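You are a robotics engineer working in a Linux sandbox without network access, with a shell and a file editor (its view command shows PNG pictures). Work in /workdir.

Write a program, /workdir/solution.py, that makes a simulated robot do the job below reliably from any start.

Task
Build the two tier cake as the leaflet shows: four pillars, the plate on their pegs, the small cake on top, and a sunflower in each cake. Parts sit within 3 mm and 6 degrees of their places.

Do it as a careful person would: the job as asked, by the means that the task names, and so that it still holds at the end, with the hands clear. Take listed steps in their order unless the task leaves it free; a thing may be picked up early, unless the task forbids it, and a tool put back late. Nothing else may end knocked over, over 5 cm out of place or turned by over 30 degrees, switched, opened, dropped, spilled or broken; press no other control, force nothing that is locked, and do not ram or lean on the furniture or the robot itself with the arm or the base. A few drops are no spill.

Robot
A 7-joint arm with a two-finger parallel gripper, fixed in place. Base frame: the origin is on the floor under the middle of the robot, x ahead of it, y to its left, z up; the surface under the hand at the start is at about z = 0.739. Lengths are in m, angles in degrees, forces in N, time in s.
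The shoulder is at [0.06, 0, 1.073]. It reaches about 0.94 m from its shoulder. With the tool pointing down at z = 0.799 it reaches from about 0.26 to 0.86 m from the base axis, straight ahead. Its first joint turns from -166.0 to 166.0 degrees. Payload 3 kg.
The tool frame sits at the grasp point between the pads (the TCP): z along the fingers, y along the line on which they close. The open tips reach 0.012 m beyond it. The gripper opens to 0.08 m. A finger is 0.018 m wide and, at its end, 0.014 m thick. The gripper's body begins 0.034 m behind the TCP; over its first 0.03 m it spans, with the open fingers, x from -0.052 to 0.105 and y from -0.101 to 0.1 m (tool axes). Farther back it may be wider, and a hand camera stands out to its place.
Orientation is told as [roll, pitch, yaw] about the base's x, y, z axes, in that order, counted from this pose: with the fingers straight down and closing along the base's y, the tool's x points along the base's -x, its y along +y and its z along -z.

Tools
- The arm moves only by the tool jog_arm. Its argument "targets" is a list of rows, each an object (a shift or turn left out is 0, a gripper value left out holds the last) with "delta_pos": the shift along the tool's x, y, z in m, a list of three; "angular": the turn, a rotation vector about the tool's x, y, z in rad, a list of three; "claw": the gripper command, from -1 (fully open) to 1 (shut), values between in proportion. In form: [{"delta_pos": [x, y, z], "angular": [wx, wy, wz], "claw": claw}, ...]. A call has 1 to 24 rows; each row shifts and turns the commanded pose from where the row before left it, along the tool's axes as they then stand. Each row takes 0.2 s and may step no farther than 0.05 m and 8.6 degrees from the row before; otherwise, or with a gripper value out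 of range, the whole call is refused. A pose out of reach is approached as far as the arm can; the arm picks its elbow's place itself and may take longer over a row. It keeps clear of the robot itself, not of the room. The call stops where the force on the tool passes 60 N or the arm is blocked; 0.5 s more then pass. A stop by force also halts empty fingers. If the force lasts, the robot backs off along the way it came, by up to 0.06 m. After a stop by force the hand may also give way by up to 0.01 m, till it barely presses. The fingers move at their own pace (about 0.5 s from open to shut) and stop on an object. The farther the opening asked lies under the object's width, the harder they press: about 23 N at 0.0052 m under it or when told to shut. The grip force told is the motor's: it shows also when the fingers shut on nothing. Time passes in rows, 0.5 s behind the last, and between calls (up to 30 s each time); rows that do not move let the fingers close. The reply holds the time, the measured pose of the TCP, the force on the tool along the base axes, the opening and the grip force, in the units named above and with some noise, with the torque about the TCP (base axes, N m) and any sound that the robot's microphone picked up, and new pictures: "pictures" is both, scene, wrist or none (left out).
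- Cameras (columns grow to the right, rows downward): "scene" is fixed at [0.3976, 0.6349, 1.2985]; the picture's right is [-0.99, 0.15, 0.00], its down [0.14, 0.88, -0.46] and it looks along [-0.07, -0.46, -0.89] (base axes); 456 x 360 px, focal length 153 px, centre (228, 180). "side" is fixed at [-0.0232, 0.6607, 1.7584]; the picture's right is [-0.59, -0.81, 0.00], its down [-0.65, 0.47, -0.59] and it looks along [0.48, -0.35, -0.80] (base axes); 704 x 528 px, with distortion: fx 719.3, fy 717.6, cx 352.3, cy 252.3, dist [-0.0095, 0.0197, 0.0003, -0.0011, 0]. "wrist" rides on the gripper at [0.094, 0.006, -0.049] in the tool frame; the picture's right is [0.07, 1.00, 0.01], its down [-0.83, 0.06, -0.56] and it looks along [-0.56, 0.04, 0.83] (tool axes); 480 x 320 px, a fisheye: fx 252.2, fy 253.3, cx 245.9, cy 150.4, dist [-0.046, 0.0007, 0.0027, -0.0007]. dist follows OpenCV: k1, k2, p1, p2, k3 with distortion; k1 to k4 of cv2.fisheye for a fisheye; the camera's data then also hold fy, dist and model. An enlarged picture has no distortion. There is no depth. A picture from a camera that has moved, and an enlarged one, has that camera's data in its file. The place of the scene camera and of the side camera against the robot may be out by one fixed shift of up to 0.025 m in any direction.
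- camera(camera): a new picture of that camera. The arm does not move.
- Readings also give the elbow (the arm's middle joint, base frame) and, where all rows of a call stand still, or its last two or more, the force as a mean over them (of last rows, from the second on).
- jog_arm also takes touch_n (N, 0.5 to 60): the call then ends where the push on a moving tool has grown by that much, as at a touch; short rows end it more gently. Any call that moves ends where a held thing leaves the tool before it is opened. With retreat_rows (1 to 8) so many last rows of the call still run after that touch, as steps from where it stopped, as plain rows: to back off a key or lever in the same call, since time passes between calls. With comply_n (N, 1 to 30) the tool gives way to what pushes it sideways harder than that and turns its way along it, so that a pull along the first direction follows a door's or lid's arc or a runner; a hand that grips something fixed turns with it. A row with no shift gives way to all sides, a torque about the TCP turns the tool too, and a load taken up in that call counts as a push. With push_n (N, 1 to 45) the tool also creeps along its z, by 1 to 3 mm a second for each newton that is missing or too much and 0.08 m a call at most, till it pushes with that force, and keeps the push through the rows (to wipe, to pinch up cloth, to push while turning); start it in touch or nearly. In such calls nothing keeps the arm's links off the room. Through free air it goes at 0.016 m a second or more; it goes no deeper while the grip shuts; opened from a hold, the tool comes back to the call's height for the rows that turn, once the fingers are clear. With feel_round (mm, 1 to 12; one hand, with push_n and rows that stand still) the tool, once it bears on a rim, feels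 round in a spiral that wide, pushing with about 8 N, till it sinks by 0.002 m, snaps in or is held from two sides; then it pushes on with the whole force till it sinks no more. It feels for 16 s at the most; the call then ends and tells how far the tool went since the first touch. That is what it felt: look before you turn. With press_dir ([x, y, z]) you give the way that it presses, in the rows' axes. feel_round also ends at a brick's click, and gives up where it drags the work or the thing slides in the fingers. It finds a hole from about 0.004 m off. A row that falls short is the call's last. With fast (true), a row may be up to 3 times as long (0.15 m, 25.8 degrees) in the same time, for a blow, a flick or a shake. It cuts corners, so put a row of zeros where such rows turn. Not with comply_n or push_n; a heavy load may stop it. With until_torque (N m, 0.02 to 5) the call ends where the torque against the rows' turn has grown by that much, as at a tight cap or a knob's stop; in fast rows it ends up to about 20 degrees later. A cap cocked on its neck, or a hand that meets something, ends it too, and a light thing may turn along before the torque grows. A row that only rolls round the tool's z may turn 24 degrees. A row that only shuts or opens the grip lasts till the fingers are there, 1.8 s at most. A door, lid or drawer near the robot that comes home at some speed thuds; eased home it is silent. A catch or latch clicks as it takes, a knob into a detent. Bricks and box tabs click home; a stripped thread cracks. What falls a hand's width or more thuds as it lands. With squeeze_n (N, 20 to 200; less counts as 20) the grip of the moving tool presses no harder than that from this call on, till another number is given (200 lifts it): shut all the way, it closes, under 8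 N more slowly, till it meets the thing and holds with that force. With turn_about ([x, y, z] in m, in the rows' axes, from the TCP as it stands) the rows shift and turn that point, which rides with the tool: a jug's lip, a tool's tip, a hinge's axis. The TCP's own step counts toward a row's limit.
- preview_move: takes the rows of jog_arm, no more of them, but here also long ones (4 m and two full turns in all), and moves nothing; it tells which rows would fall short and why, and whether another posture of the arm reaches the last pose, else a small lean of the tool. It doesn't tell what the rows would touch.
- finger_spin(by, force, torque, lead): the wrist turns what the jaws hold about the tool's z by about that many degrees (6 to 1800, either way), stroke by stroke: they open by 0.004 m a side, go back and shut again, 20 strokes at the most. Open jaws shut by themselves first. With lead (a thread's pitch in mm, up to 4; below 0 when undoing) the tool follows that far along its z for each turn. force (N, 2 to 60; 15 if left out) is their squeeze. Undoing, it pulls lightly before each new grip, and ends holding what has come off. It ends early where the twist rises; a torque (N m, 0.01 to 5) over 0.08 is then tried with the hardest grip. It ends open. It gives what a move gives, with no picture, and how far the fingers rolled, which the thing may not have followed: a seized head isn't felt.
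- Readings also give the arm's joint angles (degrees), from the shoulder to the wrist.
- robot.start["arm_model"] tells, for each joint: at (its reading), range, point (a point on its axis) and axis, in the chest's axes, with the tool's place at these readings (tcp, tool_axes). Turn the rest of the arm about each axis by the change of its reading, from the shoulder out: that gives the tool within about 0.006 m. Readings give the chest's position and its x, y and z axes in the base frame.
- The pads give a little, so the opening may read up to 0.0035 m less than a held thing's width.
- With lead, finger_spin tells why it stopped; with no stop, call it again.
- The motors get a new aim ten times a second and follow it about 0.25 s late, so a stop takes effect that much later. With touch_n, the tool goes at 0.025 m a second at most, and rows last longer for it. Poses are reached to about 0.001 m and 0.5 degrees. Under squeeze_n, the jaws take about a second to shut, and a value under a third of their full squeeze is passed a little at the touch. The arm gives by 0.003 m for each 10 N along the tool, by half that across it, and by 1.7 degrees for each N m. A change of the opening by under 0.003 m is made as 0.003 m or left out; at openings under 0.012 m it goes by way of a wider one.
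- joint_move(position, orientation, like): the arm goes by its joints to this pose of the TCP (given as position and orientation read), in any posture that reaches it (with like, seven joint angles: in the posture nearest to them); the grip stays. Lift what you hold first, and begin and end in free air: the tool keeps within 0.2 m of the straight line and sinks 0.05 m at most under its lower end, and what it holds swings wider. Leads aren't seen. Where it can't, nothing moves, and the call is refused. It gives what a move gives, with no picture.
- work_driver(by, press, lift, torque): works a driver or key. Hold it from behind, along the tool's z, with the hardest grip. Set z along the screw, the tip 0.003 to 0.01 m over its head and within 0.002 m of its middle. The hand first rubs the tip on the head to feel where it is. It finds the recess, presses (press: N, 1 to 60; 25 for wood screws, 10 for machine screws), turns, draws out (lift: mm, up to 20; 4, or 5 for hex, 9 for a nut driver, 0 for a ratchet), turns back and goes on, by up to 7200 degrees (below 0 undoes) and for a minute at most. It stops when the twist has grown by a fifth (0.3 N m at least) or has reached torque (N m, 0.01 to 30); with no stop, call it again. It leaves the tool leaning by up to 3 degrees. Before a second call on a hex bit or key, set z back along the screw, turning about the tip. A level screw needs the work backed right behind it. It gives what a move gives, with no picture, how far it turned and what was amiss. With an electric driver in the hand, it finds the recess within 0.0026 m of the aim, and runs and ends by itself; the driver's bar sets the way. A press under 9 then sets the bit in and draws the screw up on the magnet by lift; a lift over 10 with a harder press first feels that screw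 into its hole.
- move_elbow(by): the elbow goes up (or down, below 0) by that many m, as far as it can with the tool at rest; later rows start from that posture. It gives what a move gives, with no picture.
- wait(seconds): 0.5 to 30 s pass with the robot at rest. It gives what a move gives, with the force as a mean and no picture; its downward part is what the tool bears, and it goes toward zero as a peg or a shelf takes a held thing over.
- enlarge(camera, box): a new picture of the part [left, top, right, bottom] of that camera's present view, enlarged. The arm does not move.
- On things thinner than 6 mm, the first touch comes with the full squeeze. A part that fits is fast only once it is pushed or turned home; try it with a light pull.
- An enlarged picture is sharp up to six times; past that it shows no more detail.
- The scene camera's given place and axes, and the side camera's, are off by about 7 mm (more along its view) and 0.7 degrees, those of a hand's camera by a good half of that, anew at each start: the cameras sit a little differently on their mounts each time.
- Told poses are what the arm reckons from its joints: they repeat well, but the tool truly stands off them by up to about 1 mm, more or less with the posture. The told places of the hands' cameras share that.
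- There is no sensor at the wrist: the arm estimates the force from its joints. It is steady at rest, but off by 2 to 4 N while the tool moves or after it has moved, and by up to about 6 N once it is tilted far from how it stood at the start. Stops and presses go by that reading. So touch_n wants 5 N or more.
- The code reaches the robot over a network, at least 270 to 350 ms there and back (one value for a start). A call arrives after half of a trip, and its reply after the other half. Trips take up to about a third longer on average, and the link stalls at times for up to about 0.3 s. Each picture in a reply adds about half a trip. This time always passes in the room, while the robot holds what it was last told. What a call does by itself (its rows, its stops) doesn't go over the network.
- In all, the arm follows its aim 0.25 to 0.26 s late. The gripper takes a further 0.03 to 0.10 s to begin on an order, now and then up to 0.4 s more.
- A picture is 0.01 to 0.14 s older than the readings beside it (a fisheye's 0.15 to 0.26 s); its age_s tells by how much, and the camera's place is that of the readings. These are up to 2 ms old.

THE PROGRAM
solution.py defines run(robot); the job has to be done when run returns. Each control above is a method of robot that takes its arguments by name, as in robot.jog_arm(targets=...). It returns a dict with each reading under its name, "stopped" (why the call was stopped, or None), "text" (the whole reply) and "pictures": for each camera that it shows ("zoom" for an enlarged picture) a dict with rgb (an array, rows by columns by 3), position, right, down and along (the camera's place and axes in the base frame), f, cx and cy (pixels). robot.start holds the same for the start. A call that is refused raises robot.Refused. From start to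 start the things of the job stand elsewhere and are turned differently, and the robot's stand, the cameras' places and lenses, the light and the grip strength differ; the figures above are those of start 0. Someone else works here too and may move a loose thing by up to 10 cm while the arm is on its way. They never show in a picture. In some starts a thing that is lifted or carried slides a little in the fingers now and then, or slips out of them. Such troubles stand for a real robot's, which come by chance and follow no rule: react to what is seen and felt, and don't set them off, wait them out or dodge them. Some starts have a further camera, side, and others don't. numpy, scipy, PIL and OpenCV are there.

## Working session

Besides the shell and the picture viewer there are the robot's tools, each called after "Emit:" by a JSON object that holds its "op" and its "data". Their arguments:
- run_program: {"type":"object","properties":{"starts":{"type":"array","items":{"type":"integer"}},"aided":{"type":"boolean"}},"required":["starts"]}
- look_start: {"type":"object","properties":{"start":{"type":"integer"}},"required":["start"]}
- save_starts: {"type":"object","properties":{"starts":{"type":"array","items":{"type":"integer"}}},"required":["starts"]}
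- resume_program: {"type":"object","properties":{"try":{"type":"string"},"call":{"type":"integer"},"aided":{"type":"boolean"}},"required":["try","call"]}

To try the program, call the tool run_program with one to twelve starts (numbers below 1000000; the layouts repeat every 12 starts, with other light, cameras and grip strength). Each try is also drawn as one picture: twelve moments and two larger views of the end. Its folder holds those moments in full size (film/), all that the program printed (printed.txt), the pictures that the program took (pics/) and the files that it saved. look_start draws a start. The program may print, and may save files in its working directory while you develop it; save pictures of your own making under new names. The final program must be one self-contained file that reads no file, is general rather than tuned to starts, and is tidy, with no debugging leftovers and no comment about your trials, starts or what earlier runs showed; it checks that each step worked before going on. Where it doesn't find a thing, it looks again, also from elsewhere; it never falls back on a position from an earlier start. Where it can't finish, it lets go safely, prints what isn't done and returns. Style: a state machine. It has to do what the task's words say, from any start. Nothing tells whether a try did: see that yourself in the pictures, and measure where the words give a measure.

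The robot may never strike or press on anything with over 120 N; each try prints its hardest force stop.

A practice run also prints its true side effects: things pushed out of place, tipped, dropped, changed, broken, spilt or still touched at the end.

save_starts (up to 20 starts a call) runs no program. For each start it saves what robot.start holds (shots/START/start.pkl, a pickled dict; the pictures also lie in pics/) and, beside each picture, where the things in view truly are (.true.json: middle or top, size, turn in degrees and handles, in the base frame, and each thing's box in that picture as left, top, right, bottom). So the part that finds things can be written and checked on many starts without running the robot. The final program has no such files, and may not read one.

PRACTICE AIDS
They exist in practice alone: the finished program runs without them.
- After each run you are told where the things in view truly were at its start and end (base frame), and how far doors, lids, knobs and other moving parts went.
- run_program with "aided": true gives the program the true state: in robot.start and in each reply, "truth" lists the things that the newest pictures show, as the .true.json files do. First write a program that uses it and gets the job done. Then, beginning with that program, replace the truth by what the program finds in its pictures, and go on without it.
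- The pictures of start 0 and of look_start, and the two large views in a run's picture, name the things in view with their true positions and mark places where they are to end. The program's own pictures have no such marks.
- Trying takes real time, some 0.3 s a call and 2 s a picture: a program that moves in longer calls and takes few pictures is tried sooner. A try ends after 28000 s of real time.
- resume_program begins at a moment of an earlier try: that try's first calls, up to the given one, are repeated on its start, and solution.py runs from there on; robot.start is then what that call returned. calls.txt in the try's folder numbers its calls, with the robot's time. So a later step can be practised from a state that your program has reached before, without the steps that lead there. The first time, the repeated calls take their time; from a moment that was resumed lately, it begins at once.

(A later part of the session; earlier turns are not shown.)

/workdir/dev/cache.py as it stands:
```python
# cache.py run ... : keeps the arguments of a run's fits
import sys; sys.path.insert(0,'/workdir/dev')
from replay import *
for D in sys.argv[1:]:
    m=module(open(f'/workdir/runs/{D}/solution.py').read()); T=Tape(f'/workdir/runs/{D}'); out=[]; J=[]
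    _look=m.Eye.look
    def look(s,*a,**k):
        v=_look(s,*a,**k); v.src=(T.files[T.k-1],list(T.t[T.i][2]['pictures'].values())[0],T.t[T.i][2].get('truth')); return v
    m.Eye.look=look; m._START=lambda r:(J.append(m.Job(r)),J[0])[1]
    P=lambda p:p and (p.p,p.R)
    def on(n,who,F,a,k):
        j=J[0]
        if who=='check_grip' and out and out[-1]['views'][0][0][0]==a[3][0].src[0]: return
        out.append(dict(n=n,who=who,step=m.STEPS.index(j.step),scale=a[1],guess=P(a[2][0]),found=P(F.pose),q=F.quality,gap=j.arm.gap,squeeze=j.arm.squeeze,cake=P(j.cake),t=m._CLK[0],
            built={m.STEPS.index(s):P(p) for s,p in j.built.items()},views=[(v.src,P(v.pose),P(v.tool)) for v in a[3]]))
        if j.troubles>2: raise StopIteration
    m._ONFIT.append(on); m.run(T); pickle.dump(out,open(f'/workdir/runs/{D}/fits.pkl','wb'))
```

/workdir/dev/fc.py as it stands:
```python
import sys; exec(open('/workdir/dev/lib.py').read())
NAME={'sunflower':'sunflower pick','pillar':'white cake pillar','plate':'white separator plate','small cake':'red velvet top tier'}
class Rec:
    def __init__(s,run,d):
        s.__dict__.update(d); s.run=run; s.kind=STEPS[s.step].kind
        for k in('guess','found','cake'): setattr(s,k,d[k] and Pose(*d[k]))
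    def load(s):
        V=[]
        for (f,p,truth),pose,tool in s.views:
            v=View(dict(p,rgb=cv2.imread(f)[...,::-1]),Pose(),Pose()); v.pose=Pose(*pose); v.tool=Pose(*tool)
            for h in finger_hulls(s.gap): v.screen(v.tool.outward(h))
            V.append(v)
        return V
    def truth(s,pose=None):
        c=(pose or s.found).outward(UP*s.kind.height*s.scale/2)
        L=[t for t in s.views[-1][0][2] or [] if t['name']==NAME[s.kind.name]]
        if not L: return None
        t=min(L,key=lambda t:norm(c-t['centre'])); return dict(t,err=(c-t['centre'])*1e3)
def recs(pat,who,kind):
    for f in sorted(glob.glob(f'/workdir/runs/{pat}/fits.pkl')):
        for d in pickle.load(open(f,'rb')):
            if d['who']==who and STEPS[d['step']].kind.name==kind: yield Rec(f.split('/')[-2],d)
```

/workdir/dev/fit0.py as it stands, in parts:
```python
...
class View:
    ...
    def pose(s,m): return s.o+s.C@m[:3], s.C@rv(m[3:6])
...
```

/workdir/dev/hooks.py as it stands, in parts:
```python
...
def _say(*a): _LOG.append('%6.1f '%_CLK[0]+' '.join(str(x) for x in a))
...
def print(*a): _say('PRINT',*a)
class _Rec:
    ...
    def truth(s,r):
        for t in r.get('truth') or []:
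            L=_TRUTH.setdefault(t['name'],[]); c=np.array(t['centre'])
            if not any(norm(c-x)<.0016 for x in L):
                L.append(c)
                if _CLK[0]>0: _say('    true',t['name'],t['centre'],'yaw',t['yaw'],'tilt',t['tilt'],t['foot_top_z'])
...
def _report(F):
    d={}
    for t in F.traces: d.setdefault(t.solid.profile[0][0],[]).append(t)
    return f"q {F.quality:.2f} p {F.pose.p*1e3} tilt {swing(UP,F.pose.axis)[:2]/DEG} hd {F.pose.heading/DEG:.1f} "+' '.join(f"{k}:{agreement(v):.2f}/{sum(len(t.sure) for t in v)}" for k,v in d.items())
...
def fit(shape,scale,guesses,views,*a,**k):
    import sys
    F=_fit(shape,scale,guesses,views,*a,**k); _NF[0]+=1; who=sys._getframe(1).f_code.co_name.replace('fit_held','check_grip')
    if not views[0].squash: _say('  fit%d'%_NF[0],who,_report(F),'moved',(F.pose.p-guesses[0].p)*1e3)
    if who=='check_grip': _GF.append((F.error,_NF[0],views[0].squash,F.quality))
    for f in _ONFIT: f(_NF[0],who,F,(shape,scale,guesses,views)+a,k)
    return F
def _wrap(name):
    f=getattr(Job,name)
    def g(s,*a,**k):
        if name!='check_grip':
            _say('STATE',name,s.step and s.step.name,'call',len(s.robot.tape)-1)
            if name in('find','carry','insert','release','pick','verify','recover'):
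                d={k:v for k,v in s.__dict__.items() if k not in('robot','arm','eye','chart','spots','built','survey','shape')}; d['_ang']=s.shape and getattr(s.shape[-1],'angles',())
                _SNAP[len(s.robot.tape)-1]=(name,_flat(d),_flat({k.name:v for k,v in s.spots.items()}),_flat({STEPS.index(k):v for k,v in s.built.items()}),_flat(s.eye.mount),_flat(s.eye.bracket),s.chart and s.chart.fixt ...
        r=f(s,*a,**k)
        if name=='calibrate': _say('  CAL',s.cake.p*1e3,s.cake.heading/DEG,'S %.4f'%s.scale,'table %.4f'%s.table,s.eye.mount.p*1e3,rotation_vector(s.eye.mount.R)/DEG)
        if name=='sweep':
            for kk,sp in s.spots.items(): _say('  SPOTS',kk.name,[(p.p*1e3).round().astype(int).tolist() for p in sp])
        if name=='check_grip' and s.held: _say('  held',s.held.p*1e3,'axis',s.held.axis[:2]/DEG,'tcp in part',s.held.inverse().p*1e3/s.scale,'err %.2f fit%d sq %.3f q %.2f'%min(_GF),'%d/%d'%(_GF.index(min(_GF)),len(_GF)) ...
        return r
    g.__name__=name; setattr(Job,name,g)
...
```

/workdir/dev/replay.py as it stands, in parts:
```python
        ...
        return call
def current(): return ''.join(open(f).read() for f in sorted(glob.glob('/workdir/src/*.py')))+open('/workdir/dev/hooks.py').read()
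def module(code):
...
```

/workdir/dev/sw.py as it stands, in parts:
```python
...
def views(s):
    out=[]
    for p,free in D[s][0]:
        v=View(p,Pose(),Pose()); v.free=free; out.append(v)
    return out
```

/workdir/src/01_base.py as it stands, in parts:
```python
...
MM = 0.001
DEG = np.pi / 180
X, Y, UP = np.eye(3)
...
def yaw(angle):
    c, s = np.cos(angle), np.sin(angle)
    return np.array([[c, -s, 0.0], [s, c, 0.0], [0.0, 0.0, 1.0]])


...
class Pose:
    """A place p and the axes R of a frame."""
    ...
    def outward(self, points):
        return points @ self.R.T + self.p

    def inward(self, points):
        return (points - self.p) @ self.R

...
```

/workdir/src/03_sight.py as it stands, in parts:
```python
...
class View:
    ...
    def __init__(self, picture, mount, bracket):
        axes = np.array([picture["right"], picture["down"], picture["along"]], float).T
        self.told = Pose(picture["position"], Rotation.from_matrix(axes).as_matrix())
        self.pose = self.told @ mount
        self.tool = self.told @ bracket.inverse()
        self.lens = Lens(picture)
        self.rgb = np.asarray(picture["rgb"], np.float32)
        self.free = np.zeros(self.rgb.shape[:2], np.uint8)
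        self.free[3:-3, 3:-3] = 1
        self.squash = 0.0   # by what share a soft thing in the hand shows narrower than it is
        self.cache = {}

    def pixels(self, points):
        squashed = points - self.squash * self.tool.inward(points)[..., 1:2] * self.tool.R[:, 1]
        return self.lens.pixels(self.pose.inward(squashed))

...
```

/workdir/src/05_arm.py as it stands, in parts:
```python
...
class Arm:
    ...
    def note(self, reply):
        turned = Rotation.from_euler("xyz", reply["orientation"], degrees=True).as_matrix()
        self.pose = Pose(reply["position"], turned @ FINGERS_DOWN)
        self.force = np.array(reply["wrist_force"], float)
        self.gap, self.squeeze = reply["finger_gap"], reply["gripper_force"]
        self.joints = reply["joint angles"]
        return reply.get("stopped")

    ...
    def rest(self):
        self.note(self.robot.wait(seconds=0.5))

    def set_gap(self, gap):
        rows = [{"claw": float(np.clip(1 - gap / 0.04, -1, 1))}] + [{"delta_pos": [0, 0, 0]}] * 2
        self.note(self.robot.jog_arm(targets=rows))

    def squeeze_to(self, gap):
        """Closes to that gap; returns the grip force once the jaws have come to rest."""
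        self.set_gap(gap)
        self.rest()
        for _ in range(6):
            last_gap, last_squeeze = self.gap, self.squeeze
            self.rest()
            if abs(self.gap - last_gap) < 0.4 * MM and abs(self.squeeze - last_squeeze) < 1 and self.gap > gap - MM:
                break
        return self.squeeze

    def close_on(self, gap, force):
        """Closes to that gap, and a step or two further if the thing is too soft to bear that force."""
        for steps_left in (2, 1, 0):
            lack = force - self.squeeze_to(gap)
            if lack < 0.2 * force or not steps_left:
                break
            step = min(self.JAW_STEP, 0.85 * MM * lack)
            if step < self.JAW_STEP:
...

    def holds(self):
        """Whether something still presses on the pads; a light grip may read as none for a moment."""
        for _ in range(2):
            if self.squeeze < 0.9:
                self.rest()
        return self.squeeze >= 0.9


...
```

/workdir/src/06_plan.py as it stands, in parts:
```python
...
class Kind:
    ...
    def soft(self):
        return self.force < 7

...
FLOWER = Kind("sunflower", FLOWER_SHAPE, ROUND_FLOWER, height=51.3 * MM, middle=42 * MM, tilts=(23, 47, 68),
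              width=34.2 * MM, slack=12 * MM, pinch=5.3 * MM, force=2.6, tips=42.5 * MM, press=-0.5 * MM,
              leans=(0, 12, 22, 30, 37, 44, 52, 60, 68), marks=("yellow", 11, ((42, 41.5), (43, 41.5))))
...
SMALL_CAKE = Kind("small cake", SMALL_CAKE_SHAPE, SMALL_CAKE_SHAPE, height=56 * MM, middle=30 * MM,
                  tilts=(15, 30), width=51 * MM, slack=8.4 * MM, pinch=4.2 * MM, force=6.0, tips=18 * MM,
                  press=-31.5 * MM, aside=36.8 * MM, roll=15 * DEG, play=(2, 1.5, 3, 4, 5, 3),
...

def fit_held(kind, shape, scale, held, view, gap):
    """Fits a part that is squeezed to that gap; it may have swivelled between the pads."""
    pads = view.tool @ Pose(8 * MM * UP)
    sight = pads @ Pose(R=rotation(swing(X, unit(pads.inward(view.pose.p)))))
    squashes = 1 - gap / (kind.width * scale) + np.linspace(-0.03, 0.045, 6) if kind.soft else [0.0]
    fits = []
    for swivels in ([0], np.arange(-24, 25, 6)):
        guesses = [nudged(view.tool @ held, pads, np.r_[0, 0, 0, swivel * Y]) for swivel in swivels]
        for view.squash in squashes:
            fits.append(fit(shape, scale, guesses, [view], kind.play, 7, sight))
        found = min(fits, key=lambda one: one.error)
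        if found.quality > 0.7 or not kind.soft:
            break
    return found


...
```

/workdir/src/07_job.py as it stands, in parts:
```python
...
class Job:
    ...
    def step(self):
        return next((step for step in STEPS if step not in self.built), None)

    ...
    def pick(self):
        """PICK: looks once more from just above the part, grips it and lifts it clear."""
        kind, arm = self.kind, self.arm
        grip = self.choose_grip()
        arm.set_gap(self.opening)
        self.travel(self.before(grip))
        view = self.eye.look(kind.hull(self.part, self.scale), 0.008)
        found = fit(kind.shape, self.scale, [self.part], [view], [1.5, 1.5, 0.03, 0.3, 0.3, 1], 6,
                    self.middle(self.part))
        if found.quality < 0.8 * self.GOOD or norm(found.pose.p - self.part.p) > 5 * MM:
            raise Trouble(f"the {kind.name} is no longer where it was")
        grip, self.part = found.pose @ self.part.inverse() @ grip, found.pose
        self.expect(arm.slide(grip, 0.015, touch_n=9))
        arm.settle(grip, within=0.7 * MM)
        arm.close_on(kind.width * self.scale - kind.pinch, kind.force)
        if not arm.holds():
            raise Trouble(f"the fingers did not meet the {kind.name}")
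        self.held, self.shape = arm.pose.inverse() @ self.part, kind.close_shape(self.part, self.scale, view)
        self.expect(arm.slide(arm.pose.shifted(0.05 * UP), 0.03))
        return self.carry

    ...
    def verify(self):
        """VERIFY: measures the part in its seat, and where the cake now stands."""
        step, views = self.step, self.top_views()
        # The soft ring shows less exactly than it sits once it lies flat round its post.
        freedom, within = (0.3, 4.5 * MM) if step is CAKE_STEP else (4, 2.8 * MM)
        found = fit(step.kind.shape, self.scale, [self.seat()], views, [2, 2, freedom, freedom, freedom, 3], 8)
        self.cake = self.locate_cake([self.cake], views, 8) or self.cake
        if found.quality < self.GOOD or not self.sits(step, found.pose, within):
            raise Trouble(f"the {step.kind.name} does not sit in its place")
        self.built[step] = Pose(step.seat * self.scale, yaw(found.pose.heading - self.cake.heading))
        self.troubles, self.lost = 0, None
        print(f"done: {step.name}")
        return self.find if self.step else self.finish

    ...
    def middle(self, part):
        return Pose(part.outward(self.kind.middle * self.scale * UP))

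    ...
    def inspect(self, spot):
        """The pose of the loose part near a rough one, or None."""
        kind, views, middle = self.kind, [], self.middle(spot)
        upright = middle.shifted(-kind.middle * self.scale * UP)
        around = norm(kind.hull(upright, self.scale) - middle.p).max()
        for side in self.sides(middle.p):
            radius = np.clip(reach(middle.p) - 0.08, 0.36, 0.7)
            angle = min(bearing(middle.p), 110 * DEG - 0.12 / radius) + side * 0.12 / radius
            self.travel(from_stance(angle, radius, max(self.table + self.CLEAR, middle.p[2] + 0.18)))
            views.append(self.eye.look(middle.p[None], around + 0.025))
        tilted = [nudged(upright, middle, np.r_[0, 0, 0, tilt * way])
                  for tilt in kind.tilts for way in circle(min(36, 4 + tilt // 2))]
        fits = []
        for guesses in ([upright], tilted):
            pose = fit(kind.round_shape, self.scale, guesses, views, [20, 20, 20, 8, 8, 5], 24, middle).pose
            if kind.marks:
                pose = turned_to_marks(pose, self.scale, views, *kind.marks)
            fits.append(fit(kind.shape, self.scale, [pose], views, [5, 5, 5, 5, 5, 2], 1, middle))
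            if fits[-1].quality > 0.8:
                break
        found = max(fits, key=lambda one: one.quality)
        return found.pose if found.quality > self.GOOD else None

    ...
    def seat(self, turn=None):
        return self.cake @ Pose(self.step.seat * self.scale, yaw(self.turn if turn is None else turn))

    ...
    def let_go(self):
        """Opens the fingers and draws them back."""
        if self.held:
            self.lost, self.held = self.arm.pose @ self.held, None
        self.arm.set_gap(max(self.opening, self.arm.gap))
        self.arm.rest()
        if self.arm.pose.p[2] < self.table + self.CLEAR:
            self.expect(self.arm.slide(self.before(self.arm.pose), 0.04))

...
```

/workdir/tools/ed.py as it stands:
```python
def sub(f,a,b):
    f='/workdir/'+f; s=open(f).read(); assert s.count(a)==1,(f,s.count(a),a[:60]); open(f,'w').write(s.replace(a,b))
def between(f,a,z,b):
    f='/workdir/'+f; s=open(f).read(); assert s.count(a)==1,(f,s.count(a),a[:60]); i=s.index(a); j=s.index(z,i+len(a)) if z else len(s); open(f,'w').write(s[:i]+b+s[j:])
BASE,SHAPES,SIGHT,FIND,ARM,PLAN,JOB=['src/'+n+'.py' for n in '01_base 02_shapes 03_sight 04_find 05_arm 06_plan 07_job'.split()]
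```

```bash
cd /workdir && python - <<'E'
exec(open('tools/ed.py').read())
between(ARM,'    def set_gap(self, gap):','    def holds(self):','''    def set_gap(self, gap):
        """Sends the jaws to that gap, at their gentle pace, and waits until they stand."""
        rows = [{"claw": float(np.clip(1 - gap / 0.04, -1, 1))}] + [{"delta_pos": [0, 0, 0]}] * 2
        for _ in range(3):
            self.note(self.robot.jog_arm(targets=rows, squeeze_n=20))
            if self.gap > gap - self.JAW_STEP:
                break
        for _ in range(4):
            before = self.gap
            self.rest()
            if abs(self.gap - before) < 0.3 * MM:
                break

    def close_on(self, gap, force):
        """Closes to that gap, and a step or two further if the thing is too soft to bear that force."""
        for _ in range(3):
            self.set_gap(gap)
            if self.squeeze > 0.8 * force:
                break
            gap -= max(self.JAW_STEP, 0.95 * MM * (force - self.squeeze))

''')
sub(JOB,'''        self.arm.set_gap(max(self.opening, self.arm.gap))
        self.arm.rest()
''','''        self.arm.set_gap(max(self.opening, self.arm.gap))
''')
sub(PLAN,'pinch=5.3 * MM, force=2.6','pinch=5.3 * MM, force=3.1')
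sub(PLAN,'pinch=4.2 * MM, force=6.0','pinch=2.5 * MM, force=7.0')
sub(PLAN,'return self.force < 7','return self.force < 10')
sub(SIGHT,'''        self.squash = 0.0   # by what share a soft thing in the hand shows narrower than it is
''','''        self.squash = 0.0       # by what share a soft thing shows narrower than it is
        self.jaws = self.tool   # the frame along whose y it is squashed
''')
sub(SIGHT,"self.tool.inward(points)[..., 1:2] * self.tool.R[:, 1]","self.jaws.inward(points)[..., 1:2] * self.jaws.R[:, 1]")
sub(PLAN,'''def fit_held(''','''def fit_part(kind, scale, guess, views, spread, within, frame=None):
    """Fits a part that stands free; a grip may have left a soft one a little oval."""
    fits = [fit(kind.shape, scale, [guess], views, spread, within, frame)]
    if kind.soft and fits[0].quality < 0.75:
        for share, angle in product((0.03, 0.06, 0.09), range(0, 180, 30)):
            for view in views:
                view.squash, view.jaws = share, guess @ Pose(R=yaw(angle * DEG))
            fits.append(fit(kind.shape, scale, [guess], views, spread, within, frame))
        for view in views:
            view.squash = 0.0
    return max(fits, key=lambda one: one.quality + 0.08 * (one is fits[0]))


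def fit_held(''')
sub(JOB,'''        found = fit(kind.shape, self.scale, [self.part], [view], [1.5, 1.5, 0.03, 0.3, 0.3, 1], 6,
                    self.middle(self.part))''','''        found = fit_part(kind, self.scale, self.part, [view], [1.5, 1.5, 0.03, 0.3, 0.3, 1], 6,
                         self.middle(self.part))''')
sub(JOB,"found = fit(step.kind.shape, self.scale, [self.seat()], views,","found = fit_part(step.kind, self.scale, self.seat(), views,")
sub(JOB,"fits.append(fit(kind.shape, self.scale, [pose], views, [5, 5, 5, 5, 5, 2], 1, middle))","fits.append(fit_part(kind, self.scale, pose, views, [5, 5, 5, 5, 5, 2], 1, middle))")
s=open('dev/hooks.py').read()
s=s.replace("    if not views[0].squash: _say(","    if who=='fit_part': who=sys._getframe(3).f_code.co_name\n    if not views[0].squash: _say(")
s=s.replace("def _wrap(name):","_fp=fit_part\ndef fit_part(*a):\n    n=_NF[0]; F=_fp(*a)\n    if _NF[0]>n+1: _say('  dented',_report(F))\n    return F\ndef _wrap(name):")
open('dev/hooks.py','w').write(s)
s=open('dev/cache.py').read()
s=s.replace("if who=='check_grip' and out and","if (who=='check_grip' or a[3][0].squash) and out and").replace("j.troubles>2","j.troubles>5")
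open('dev/cache.py','w').write(s)
E
./mk; tools/lg 037_start61 "STATE insert sunflower in the small" "STATE sweep" | grep -v "true" | cut -c1-135 | head -24; python dev/cache.py 037_start80 037_start76; cat > dev/e21.py <<'E'
exec(open('dev/fc.py').read())
for pat,who,kind in (('037_*80','inspect','small cake'),('037_*76','inspect','small cake'),('037_*75','verify','sunflower')):
    for r in list(recs(pat,who,kind))[1::2][-3:]:
        F=fit_part(r.kind,r.scale,r.guess,r.load(),[5,5,5,5,5,2],1,Pose(r.guess.outward(r.kind.middle*UP))); t=r.truth(F.pose)
        print(r.run,who,r.n,'q %.2f tilt %.1f'%(r.q,r.found.tilt/DEG),t and r.truth()['err'].round(1),'> %.2f tilt %.1f'%(F.quality,F.pose.tilt/DEG),t and t['err'].round(1))
E
python dev/e21.py
```

```text
 700.5 STATE insert sunflower in the small cake call 425
 703.3 #426 7 [0.2573 0.4851 1.0048] [-1.9 -44.1 76.3] F [3.0 0.4 -0.8] gap 0.0283 5.8
 704.6 held [38.89 1.15 43.06] axis [-40.06 -1.55] tcp in part [-1.03 -2.18 59.25] err 0.25 fit135 sq 0.101 q 0.74 0/6
 707.0 #429 5 t9 [0.257 0.4856 0.9954] [-2.5 -44.4 76.7] F [3.7 0.9 0.4] gap 0.0283 6.2
 708.6 #430 4 [0.257 0.4856 0.9949] [-2.5 -44.4 76.6] F [3.3 0.2 0.3] gap 0.0283 6.0
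 711.8 #431 10 t7 [0.257 0.4859 0.9862] [-1.8 -44.5 76.1] F [0.9 1.2 2.1] gap 0.0283 5.8 TOUCH r10
 713.1 PRINT insert: the sunflower is not in the hand as it was
 713.1 STATE recover sunflower in the small cake call 433
 717.5 #434 11 [0.2568 0.4849 1.0252] [-1.7 -44.5 76.1] F [1.9 0.7 -1.5] gap 0.0283 6.4
 717.5 STATE carry sunflower in the small cake call 434 |0.0283 5.5
 718.8 held [33.28 2.53 44.86] axis [-35.14 -3.38] tcp in part [-1.11 -1.08 57.11] err 0.30 fit159 sq 0.103 q 0.54 18/24
 723.6 #438 10 [0.258 0.4861 1.0583] [-4.4 -37.8 92.4] F [1.5 0.5 0.1] gap 0.0283 5.7
 724.9 fit165 locate_cake q 0.87 p [258.32 486.54 839.87] tilt [ 0. -0.] hd 104.9 78.4:0.87/40 moved [ 0.18 -0.95 0. ] |0.0283 5.7
 726.7 held [33.01 2.19 44.93] axis [-34.94 -2.94] tcp in part [-1. -1.1 56.99] err 0.32 fit166 sq 0.102 q 0.58 0/12
 726.7 STATE insert sunflower in the small cake call 442
 730.2 #443 7 [0.2575 0.4859 1.0024] [-3.8 -37.7 92.0] F [0.7 0.9 -0.2] gap 0.0283 6.1
 731.5 held [31.32 1.79 45.66] axis [-33.26 -1.93] tcp in part [-0.35 -0.99 56.59] err 0.36 fit178 sq 0.101 q 0.56 0/12
 735.0 #446 6 t9 [0.2589 0.4871 0.992] [-1.9 -35.4 90.9] F [1.3 -0.3 1.1] gap 0.0283 5.9
 736.6 #447 4 [0.2575 0.4864 0.9925] [-1.9 -35.4 90.9] F [2.2 1.0 0.2] gap 0.0283 6.5
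 738.2 #448 4 [0.2593 0.486 0.9926] [-1.9 -35.4 90.9] F [1.4 1.6 -0.9] gap 0.0283 5.6
 739.8 #449 4 [0.2576 0.4866 0.9916] [-1.9 -35.4 90.9] F [1.0 0.8 -0.6] gap 0.0283 5.9
 741.4 #450 4 [0.2587 0.4871 0.9927] [-1.9 -35.4 90.9] F [0.6 0.2 -0.9] gap 0.0283 6.3
 743.0 #451 4 [0.259 0.4865 0.9915] [-1.9 -35.4 90.9] F [1.3 0.0 -0.6] gap 0.0283 6.3
037_start80 inspect 125 q 0.67 tilt 4.0 [ 4.  -3.1 -7. ] > 0.86 tilt 2.1 [ 2.8 -2.  -5.8]
037_start80 inspect 130 q 0.67 tilt 3.9 [ 4.2 -3.1 -7.4] > 0.86 tilt 1.9 [ 2.9 -1.8 -6. ]
037_start80 inspect 132 q 0.65 tilt 4.1 [ 3.9 -3.1 -6.8] > 0.85 tilt 2.0 [ 2.8 -1.9 -5.8]
037_start76 inspect 180 q 0.10 tilt 56.9 [  81.8   24.4 -152.1] > 0.11 tilt 57.1 [  81.9   24.1 -151.6]
037_start76 inspect 182 q 0.11 tilt 20.8 [  15.9  138.9 -145.6] > 0.11 tilt 20.8 [  15.9  138.9 -145.7]
037_start76 inspect 184 q 0.15 tilt 29.8 [  8.2 108.5 -66.6] > 0.15 tilt 29.9 [  8.2 108.4 -66.5]
037_start75 verify 188 q 0.52 tilt 1.2 [-1.4 -0.3  1. ] > 0.52 tilt 1.3 [-1.6 -0.3  1.2]
```

```bash
cd /workdir && ls && wc -l src/*.py && cat src/01_base.py src/02*.py
```

```text
dev
mk
mr
pics
runs
shots
solution.py
src
start0
tools
  119 src/01_base.py
  141 src/02_shapes.py
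  228 src/03_sight.py
  166 src/04_find.py
  175 src/05_arm.py
  159 src/06_plan.py
  402 src/07_job.py
 1390 total
"""Builds the two tier cake: sunflower, four pillars, plate, small cake, sunflower.

Everything is measured with the wrist camera. A sweep over the table finds the things roughly by
their colours; their outlines, fitted in enlarged pictures, then give their poses on the table, in
the hand and on the cake. The state machine at the end of the file (class Job) takes each part
through FIND, PICK, CARRY, INSERT, RELEASE and VERIFY, and goes back wherever a check fails.
"""
from contextlib import suppress
from dataclasses import dataclass, replace
from functools import reduce
from itertools import product

import cv2
import numpy as np
from scipy import ndimage
from scipy.spatial.transform import Rotation

# ------------------------------------------------------------------------------------- geometry

MM = 0.001
DEG = np.pi / 180
X, Y, UP = np.eye(3)
FINGERS_DOWN = np.diag([-1.0, 1.0, -1.0])
SHOULDER = np.array([0.06, 0.0, 1.073])


class Trouble(Exception):
    """A step did not go as it should."""


def rotation(vector):
    return Rotation.from_rotvec(vector).as_matrix()


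def rotation_vector(matrix):
    return Rotation.from_matrix(matrix).as_rotvec()


def yaw(angle):
    c, s = np.cos(angle), np.sin(angle)
    return np.array([[c, -s, 0.0], [s, c, 0.0], [0.0, 0.0, 1.0]])


def norm(vectors):
    return np.linalg.norm(vectors, axis=-1)


def unit(vectors):
    return vectors / (norm(vectors)[..., None] + 1e-12)


def swing(a, b):
    """The shortest turn from direction a to direction b, as a rotation vector."""
    normal = np.cross(a, b)
    return unit(normal) * np.arctan2(norm(normal), a @ b)


def wrap(angle, period=2 * np.pi):
    return (angle + period / 2) % period - period / 2


def bearing(point):
    return np.arctan2(point[1], point[0] - SHOULDER[0])


def reach(point):
    return norm((point - SHOULDER)[:2])


def polar(angle, radius, z):
    return np.array([SHOULDER[0] + radius * np.cos(angle), radius * np.sin(angle), z])


def circle(count, start=0.0):
    angles = start + np.arange(count) * 2 * np.pi / count
    return np.stack([np.cos(angles), np.sin(angles), np.zeros(count)], axis=1)


def lattice(low, high, step=np.inf):
    """Points that fill a box; its corners alone when no step is given."""
    axes = [np.linspace(a, b, 2 + int(abs(b - a) / step)) for a, b in zip(low, high)]
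    return np.stack(np.meshgrid(*axes), axis=-1).reshape(-1, 3)


class Pose:
    """A place p and the axes R of a frame."""

    def __init__(self, p=(0, 0, 0), R=None):
        self.p = np.array(p, float)
        self.R = np.eye(3) if R is None else R

    def __matmul__(self, other):
        return Pose(self.outward(other.p), self.R @ other.R)

    def inverse(self):
        return Pose(-self.p @ self.R, self.R.T)

    def outward(self, points):
        return points @ self.R.T + self.p

    def inward(self, points):
        return (points - self.p) @ self.R

    def shifted(self, by):
        return Pose(self.p + by, self.R)

    @property
    def axis(self):
        return self.R[:, 2]

    @property
    def tilt(self):
        return np.arccos(np.clip(self.R[2, 2], -1, 1))

    @property
    def heading(self):
        return np.arctan2(self.R[1, 0] - self.R[0, 1], self.R[0, 0] + self.R[1, 1])


# --------------------------------------------------------------------------------------- shapes
# Sizes are those of the nominal kit, in mm; the scale of the kit at hand is measured.

TINTS = {
    "white": lambda r, g, b: 2 * np.minimum(r, b) - np.maximum(r, b),
    "dark": lambda r, g, b: -(r + g) / 2,
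    "green": lambda r, g, b: 1.5 * g - r,
    "leaf": lambda r, g, b: g - np.maximum(r, b),
    "yellow": lambda r, g, b: 1.5 * g - b,
    "warm": lambda r, g, b: r - b,
    "red": lambda r, g, b: r - 1.5 * g,
}


@dataclass(frozen=True, eq=False)
class Turned:
    """A solid of revolution that has more of a tint than what lies behind it."""
    profile: tuple               # (radius, height) from the foot up; a single pair is a disc
    tint: str
    shown: tuple = (-999, 999)   # the heights between which its outline counts
    rough: float = 0.0           # how far the true outline strays from the smooth one
    at: Pose = Pose()            # its pose within the thing, in nominal metres
    contrary: float = 0.0        # how much an edge counts with more of the tint outside it

    def corners(self):
        first, last = self.profile[0][1], self.profile[-1][1]
        return np.array([(0, first), *self.profile, (0, last + 1e-3)]).T * MM

    def hull(self):
        return self.at.outward(np.vstack([(r + self.rough) * circle(24) + z * UP
                                          for r, z in self.profile]) * MM)

    def outline(self, eye):
        """Points of the silhouette seen from the eye, and their outward normals."""
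        eye = self.at.inward(eye)
        r, z = self.corners()
        lengths = np.hypot(np.diff(r), np.diff(z))
        out, up = np.diff(z) / lengths, -np.diff(r) / lengths
        pieces = []
        for k in range(1, len(r) - 1):
            ring = circle(int(24 + r[k] / (0.4 * MM)))
            points = r[k] * ring + z[k] * UP
            below, above = out[k - 1] * ring + up[k - 1] * UP, out[k] * ring + up[k] * UP
            rim = ((eye - points) * below).sum(1) * ((eye - points) * above).sum(1) < 0
            across = ring if len(self.profile) == 1 else below + above
            pieces.append((points[rim], np.cross(UP, ring)[rim], across[rim]))
        for k in np.flatnonzero(out > 0.01):
            graze = (r[k] - up[k] * (eye[2] - z[k]) / out[k]) / (norm(eye[:2]) + 1e-9)
            for side in (-1, 1) if abs(graze) < 1 else ():
                way = yaw(np.arctan2(eye[1], eye[0]) + side * np.arccos(graze)) @ X
                a, b = r[k] * way + z[k] * UP, r[k + 1] * way + z[k + 1] * UP
                points = np.linspace(a, b, 3 + int(lengths[k] / (1.5 * MM)))[1:-1]
                pieces.append(np.broadcast_arrays(points, b - a, out[k] * way + up[k] * UP))
        points, along, across = (np.vstack(column) for column in zip(*pieces))
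        normals = unit(np.cross(points - eye, along))
        normals *= np.sign((normals * across).sum(1))[:, None]
        depths = np.linspace(-1, 1, 60)[:, None, None] * np.hypot(r.max(), np.ptp(z))
        rays = points + 0.5 * MM * normals + depths * unit(points - eye)
        covered = (norm(rays[..., :2]) < np.interp(rays[..., 2], z, r, 0, 0)).any(0)
        keep = ~covered & (points[:, 2] > self.shown[0] * MM) & (points[:, 2] < self.shown[1] * MM)
        return self.at.outward(points[keep]), normals[keep] @ self.at.R.T


@dataclass(frozen=True, eq=False)
class Petals(Turned):
    """A ring of eleven pointed petals; the profile runs from a petal's shoulders to its tip."""
    half_width: float = 0.0

    def outline(self, eye):
        (base, low), (tip, high) = self.profile
        ends = np.array([[(base, side * self.half_width, low), (tip, 0, high)] @ yaw(k * 2 * np.pi / 11)
                         for k in range(11) for side in (-1, 1)]) * MM
        shoulders, tips = self.at.outward(np.repeat(ends, 6, axis=0)).swapaxes(0, 1)
        points = shoulders + np.tile(np.linspace(0, 0.85, 6), len(ends))[:, None] * (tips - shoulders)
        normals = unit(np.cross(points - eye, tips - shoulders))
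        normals *= np.sign((normals * (tips - tips.mean(0))).sum(1))[:, None]
        facing = abs(unit(eye - points) @ self.at.axis) > 0.25
        return points[facing], normals[facing]


@dataclass(frozen=True, eq=False)
class Ribs(Turned):
    """Strands of icing that run up along the profile, one at each of the angles."""
    radii: tuple = ()
    angles: tuple = ()

    def outline(self, eye):
        eye, ways = self.at.inward(eye), np.array([[yaw(angle) @ X] for angle in self.angles])
        r, z, radii = ndimage.zoom(np.c_[self.profile, self.radii].T * MM, (1, 4), order=1)[..., None]
        middles = r * ways + z * UP
        along, rays = unit(np.gradient(middles, axis=1)), unit(eye - middles)
        facing = (np.cross(np.cross(UP, ways), along) * rays).sum(2) > 0.4
        normals = np.multiply.outer((-1, 1), unit(np.cross(along, rays)))
        return (self.at.outward(np.vstack((middles + radii * normals)[:, facing])),
                np.vstack(normals[:, facing]) @ self.at.R.T)


def placed(shape, pose):
    return tuple(replace(solid, at=pose @ solid.at) for solid in shape)


PEG_CIRCLE = 63 * MM * circle(4)


def four(shape):
    return sum((placed(shape, Pose(point)) for point in PEG_CIRCLE), ())


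TUBE = (Turned(((11.6, -14), (11.6, -0.3)), "green", shown=(-13, 1)),)
SOCKET = (Turned(((10.1, -3), (10.1, 0)), "white", shown=(-0.5, 1)), Turned(((5, -2),), "dark"))
LARGE_CAKE = TUBE + four(SOCKET)
HEART = (Turned(((17.1, 36.7), (17.1, 46.4), (15.6, 49.3), (12, 50.2), (2, 51.3)), "dark"),)
ROUND_FLOWER = HEART + (Turned(((40.7, 41),), "yellow", rough=3.5),)
FLOWER_SHAPE = HEART + (
    Petals(((40.25, 41.05), (45.15, 42.05)), "yellow", half_width=5),
    Petals(((38.85, 41), (41.75, 41.45)), "yellow", half_width=3.6, at=Pose(R=yaw(np.pi))))
STEM = Turned(((4, 2), (4, 33), (17, 37), (42, 41), (17, 42)), "leaf", shown=(3, 32))
WHOLE_PILLAR = (Turned(((3, 0), (4.5, 2), (4.5, 32.4), (10.1, 32.4), (10.1, 35.6), (7.7, 40.5),
                        (7.7, 84), (10.1, 87.5), (10.1, 91.3), (3.7, 91.3), (3.7, 96), (2.8, 97.6)),
                       "white"),)
PILLAR_SHAPE = (replace(WHOLE_PILLAR[0], shown=(33, 99), contrary=0.6),)
PLATE_RIM = (Turned(((78.4, 0.5), (78.4, 6)), "white"),)
PLATE_SHAPE = PLATE_RIM + four((Turned(((4.25, 6),), "dark"),)) + (Turned(((3.9, 35),), "dark"),)
SMALL_CAKE_SHAPE = (Turned(((72.7, 0), (72.7, 2.7), (61, 2.7), (63, 25), (55, 45), (36, 56)), "warm",
                           shown=(-1, 2.8)),
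                    Turned(((57.3, 2.8), (58.8, 12), (57.5, 22), (54.7, 32), (48.5, 40)), "red",
                           shown=(0, 14), rough=1))
ICING = Ribs(((57.9, 27.5), (55.8, 39.2), (50.3, 47.6), (43.4, 52.2), (35.2, 54.4), (27.5, 53.9)), "white",
             rough=0.5, radii=(5.1, 5, 4.6, 3.9, 3.2, 2.7))
LARGE_CAKE_BODY = Turned(((138, -95), (122, -76), (118, -56), (112, -37), (100, -18), (75, 0)), "warm")
LARGE_CAKE_HEIGHT = 95.3 * MM
LEAFLET = np.vstack([lattice((0.42 * z - 6, -245, z), (185, 245, z)) for z in range(0, 261, 10)]) * MM


def finger_hulls(gap):
    """The tip and the shank of either finger, in the tool frame."""
    tip = lattice((-10, -1, -10), (10, 16, 13))
    shank = np.vstack([lattice((-10, 7, -9), (10, 17, -9)), lattice((-13, 14, -36), (13, 40, -36))])
    return [(part * MM + gap / 2 * Y) * (1, side, 1) for side in (-1, 1) for part in (tip, shank)]
```

```bash
cd /workdir && cat src/03*.py
```

```text
# ---------------------------------------------------------------------------------- outline fits

class View:
    """A picture of the wrist camera, with the pose from which it was taken."""

    def __init__(self, picture, mount, bracket):
        axes = np.array([picture["right"], picture["down"], picture["along"]], float).T
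        self.told = Pose(picture["position"], Rotation.from_matrix(axes).as_matrix())
        self.pose = self.told @ mount
        self.tool = self.told @ bracket.inverse()
        self.lens = Lens(picture)
        self.rgb = np.asarray(picture["rgb"], np.float32)
        self.free = np.zeros(self.rgb.shape[:2], np.uint8)
        self.free[3:-3, 3:-3] = 1
        self.squash = 0.0       # by what share a soft thing shows narrower than it is
        self.jaws = self.tool   # the frame along whose y it is squashed
        self.cache = {}

    def pixels(self, points):
        squashed = points - self.squash * self.jaws.inward(points)[..., 1:2] * self.jaws.R[:, 1]
        return self.lens.pixels(self.pose.inward(squashed))

    def screen(self, hull):
        """Leaves out what a convex body hides."""
        ahead = hull[unit(self.pose.inward(hull))[:, 2] > 0.1]
        if len(ahead) > 2:
            cv2.fillConvexPoly(self.free, cv2.convexHull(self.pixels(ahead).astype(np.int32)), 0)

    def at(self, image, pixels):
        rows, columns = self.free.shape
        whole = np.rint(pixels).astype(int)
        return image[whole[..., 1].clip(0, rows - 1), whole[..., 0].clip(0, columns - 1)]

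    def tint(self, name):
        if name not in self.cache:
            smooth = cv2.GaussianBlur(self.rgb, (0, 0), 0.8)
            self.cache[name] = TINTS[name](*np.moveaxis(np.log(smooth + 40), 2, 0))
        return self.cache[name]

    def slopes(self, name, blur):
        """The height of the tint's steps along the columns and the rows."""
        if (name, blur) not in self.cache:
            down, right = np.gradient(cv2.GaussianBlur(self.tint(name), (0, 0), blur))
            self.cache[name, blur] = np.dstack([right, down]) * (2.5 * blur * self.free[..., None])
        return self.cache[name, blur]


class Lens:
    def __init__(self, picture):
        self.focal = np.array([picture["f"], picture.get("fy") or picture["f"]], float)
        self.centre = np.array([picture["cx"], picture["cy"]]) - 0.5
        self.fisheye = picture["dist"] if picture.get("model") == "fisheye" else None
        self.size = np.array(np.shape(picture["rgb"])[1::-1])

    def pixels(self, points):
        if self.fisheye is None:
            return self.centre + self.focal * points[..., :2] / np.maximum(points[..., 2:], 1e-3)
        angle = np.minimum(np.arctan2(norm(points[..., :2]), points[..., 2]), 1.4)
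        bent = angle * np.polyval([*self.fisheye[::-1], 1], angle ** 2)
        return self.centre + self.focal * unit(points[..., :2]) * bent[..., None]


class Trace:
    """The outline of one solid as it should show in one view."""
    CONTRAST = 0.12

    def __init__(self, solid, pose, scale, view):
        points, normals = solid.outline(pose.inward(view.pose.p) / scale)
        self.solid, self.view = solid, view
        self.points, self.normals = pose.outward(points * scale), normals @ pose.R.T
        self.pixels = view.pixels(self.points)
        self.per_mm = view.pixels(self.points + MM * self.normals) - self.pixels

    def votes(self, shifts, blur):
        """How much of the outline meets an edge, for each shift in the picture."""
        blur = max(1, round(blur * (1 + self.solid.rough / 2)))
        slopes = self.view.at(self.view.slopes(self.solid.tint, blur), self.pixels[::2] + shifts[:, None])
        normals = unit(self.per_mm[::2])
        across = -(slopes * normals).sum(2)
        across = np.maximum(across, -self.solid.contrary * across)
        along = slopes[..., 0] * normals[:, 1] - slopes[..., 1] * normals[:, 0]
        return np.tanh(np.maximum(across - abs(along), 0) / (3 * self.CONTRAST)).sum(1)

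    def find_edges(self, shift, window):
        """Notes how far outside each visible point the edge lies (mm), and how sure it is."""
        seen = self.view.at(self.view.free, self.pixels + shift) > 0
        self.points, self.normals = self.points[seen], self.normals[seen]
        self.pixels, self.per_mm = self.pixels[seen], self.per_mm[seen]
        self.misses = self.sure = np.zeros(0)
        if not seen.any():
            return self
        step = 0.5 / norm(self.per_mm).mean()
        half = int((window + self.solid.rough) / step) + 2
        offsets = np.arange(-half - 8, half + 9) * step
        probes = (self.pixels + shift)[:, None] + self.per_mm[:, None] * offsets[:, None]
        tints = ndimage.map_coordinates(self.view.tint(self.solid.tint),
                                        [probes[..., 1], probes[..., 0]], order=1, mode="nearest")
        fall = -10 * ndimage.gaussian_filter1d(tints, 2.5, order=1)[:, 7:-7]
        fall = np.maximum(fall, -self.solid.contrary * fall)
        rows, peak = np.arange(len(fall)), fall[:, 1:-1].argmax(1) + 1
        before, top, after = fall[rows, peak - 1], fall[rows, peak], fall[rows, peak + 1]
        between = np.clip(0.5 * (after - before) / (2 * top - before - after + 1e-9), -1, 1)
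        self.misses = (peak - 1 - half + between) * step + self.per_mm @ shift / norm(self.per_mm) ** 2
        self.sure = np.clip(top / self.CONTRAST - 0.3, 0, 1) * (top >= np.maximum(before, after))
        return self

    def jacobian(self, frame):
        """How far (mm) the points move outward as the thing shifts (mm) and turns (degrees)."""
        normals = self.normals @ frame.R
        return np.hstack([normals, np.cross(frame.inward(self.points), normals) * DEG / MM])


def nudged(pose, frame, step):
    """The pose after a shift (mm) and turn (degrees) in the given frame."""
    return frame @ Pose(step[:3] * MM, rotation(step[3:6] * DEG)) @ frame.inverse() @ pose


def best_shift(shape, pose, scale, view, within):
    """The shift in the picture, up to so many mm, at which the outline fits best, and its score."""
    per_mm = view.lens.focal[0] * MM / max(view.pose.inward(pose.p)[2], 0.05)
    step = max(0.8, within / 14)
    offsets = np.arange(-(within // step), within // step + 1) * step * per_mm
    shifts = np.stack(np.meshgrid(offsets, offsets), axis=-1).reshape(-1, 2)
    traces = [Trace(solid, pose, scale, view) for solid in shape]
    votes = sum(trace.votes(shifts, 0.7 * step * per_mm) for trace in traces)
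    return shifts[votes.argmax()], 2 * votes.max() / sum(len(trace.points) + 1 for trace in traces)


def robust_step(traces, jacobian, drift, spread, window):
    """One least squares step that ignores stray edges; each kind of outline may show a bit fat."""
    profiles = list(dict.fromkeys(trace.solid.profile for trace in traces))
    kinds = np.concatenate([np.full(len(t.misses), profiles.index(t.solid.profile)) for t in traces])
    rough = np.concatenate([np.full(len(t.misses), t.solid.rough) for t in traces])
    misses = np.concatenate([trace.misses for trace in traces])
    weights = np.concatenate([trace.sure for trace in traces]) / (0.4 + 0.4 * rough) ** 2
    rows = np.hstack([jacobian, np.eye(len(profiles))[kinds]])
    stiffness = np.r_[spread, np.full(len(profiles), 0.15)] ** -2.0
    pull = stiffness * np.r_[drift, np.zeros(len(profiles))]
    trust = 1.0
    for softness in (2, 1, 0.5, 0.3, 0.2, 0.2, 0.2, 0.2):
        weighted = rows.T * (weights * trust)
        step = np.linalg.solve(weighted @ rows + np.diag(stiffness), weighted @ misses - pull)
        trust = 1 / (1 + ((misses - rows @ step) / (softness * window + rough)) ** 2)
    return step[:len(drift)]


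@dataclass
class Fit:
    pose: Pose
    quality: float   # the share of the visible outline that lies on an edge
    traces: list

    @property
    def error(self):
        return np.minimum(abs(np.concatenate([[1.0]] + [trace.misses for trace in self.traces])), 0.6).mean()


def agreement(traces):
    hits = sum((t.sure * (abs(t.misses) < 0.6 + t.solid.rough)).sum() for t in traces)
    return hits / (sum(len(trace.misses) for trace in traces) + 5)


def fit(shape, scale, guesses, views, spread, within, frame=None):
    """Fits a shape to the views, starting from the most promising of the guessed poses.

    spread: how far the pose may lie off the guess (mm and degrees), in the axes of frame.
    within: how far (mm) to search for the outline in each view.
    Of several views each may slip a little, since the arm does not know its pose exactly.
    """
    starts = [(guess, [best_shift(shape, guess, scale, view, within) for view in views])
              for guess in guesses]
    starts.sort(key=lambda start: -sum(score for _, score in start[1]))
    spread = np.r_[spread, np.full(3 * len(views), 0.6 if len(views) > 1 else 0.01)]
    fits = []
    for pose, found in starts[:3]:
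        shifts, drift = [shift for shift, _ in found], np.zeros(len(spread))
        pivot = frame or Pose(pose.p)
        for window in (2.5, 2.0, 1.5, 1.0, 0.8, None):
            traces = [Trace(solid, pose.shifted(slip * MM), scale, view).find_edges(shift, window or 2.0)
                      for view, shift, slip in zip(views, shifts, drift[6:].reshape(-1, 3)) for solid in shape]
            if window:
                jacobian = np.vstack([np.c_[t.jacobian(pivot), np.kron([t.view is v for v in views], t.normals)]
                                      for t in traces])
                step = robust_step(traces, jacobian, drift, spread, window)
                pose, drift, shifts = nudged(pose, pivot, step), drift + step, np.zeros((len(views), 2))
        fits.append(Fit(pose, agreement(traces), traces))
    return max(fits, key=lambda one: one.quality)


def calibrate(views, cake, scale, mount):
    """Finds the large cake's pose, the kit's scale and the camera's error on its bracket together."""
    shifts = [best_shift(LARGE_CAKE, cake, scale, view, 10)[0] for view in views]
    spread = [50, 50, 15, 0.1, 0.1, 20, 3, 3, 7, 0.5, 0.5, 0.5, 4]
    for window in (3.0, 2.5, 2.0, 1.5, 1.0, 0.8, 0.8):
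        traces = [Trace(solid, cake, scale, view).find_edges(shift, window)
                  for view, shift in zip(views, shifts) for solid in LARGE_CAKE]
        pivot = Pose(cake.p)
        jacobian = np.vstack([np.c_[t.jacobian(pivot), -t.jacobian(t.view.pose),
                                    ((t.points - cake.p) * t.normals).sum(1) / MM / 100] for t in traces])
        drift = np.r_[0, 0, 0, swing(UP, cake.axis) / DEG,
                      mount.p / MM, rotation_vector(mount.R) / DEG, 100 * (scale - 1)]
        step = robust_step(traces, jacobian, drift, spread, window)
        cake, mount = nudged(cake, pivot, step), mount @ nudged(Pose(), Pose(), step[6:])
        scale, shifts = scale * (1 + step[12] / 100), np.zeros((len(views), 2))
        for view in views:
            view.pose = view.told @ mount
    traces = [Trace(solid, cake, scale, view).find_edges(np.zeros(2), 2.0)
              for view in views for solid in LARGE_CAKE]
    return Fit(cake, agreement(traces), traces), scale, mount


def turned_to_marks(pose, scale, views, tint, count, rings):
    """The pose, turned about its axis so that x points at one of so many evenly spaced marks."""
    samples = 720 // count
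    points = pose.outward(np.array([r * circle(count * samples) + z * UP for r, z in rings]) * MM * scale)
    tints = np.array([view.at(view.tint(tint), view.pixels(points)) for view in views])
    folded = ndimage.gaussian_filter1d(tints.reshape(-1, samples).mean(0), 7, mode="wrap")
    return pose @ Pose(R=yaw(2 * np.pi * folded.argmax() / (count * samples)))


def measured_icing(pose, scale, view):
    """The small cake's icing, with each strand at the angle at which it shows."""
    rings = np.array([r * circle(1440) + z * UP for r, z in ICING.profile[-3:]])
    tints = view.at(view.tint(ICING.tint), view.pixels(pose.outward(rings * MM * scale)))
    iced = tints > (np.percentile(tints, 30) + np.percentile(tints, 85)) / 2
    share = ndimage.gaussian_filter1d(iced.mean(0), 18, mode="wrap")
    peaks = (share == ndimage.maximum_filter1d(share, 120, mode="wrap")) & (share > 0.3)
    return replace(ICING, angles=tuple(np.flatnonzero(peaks) * 2 * np.pi / len(share)))
```

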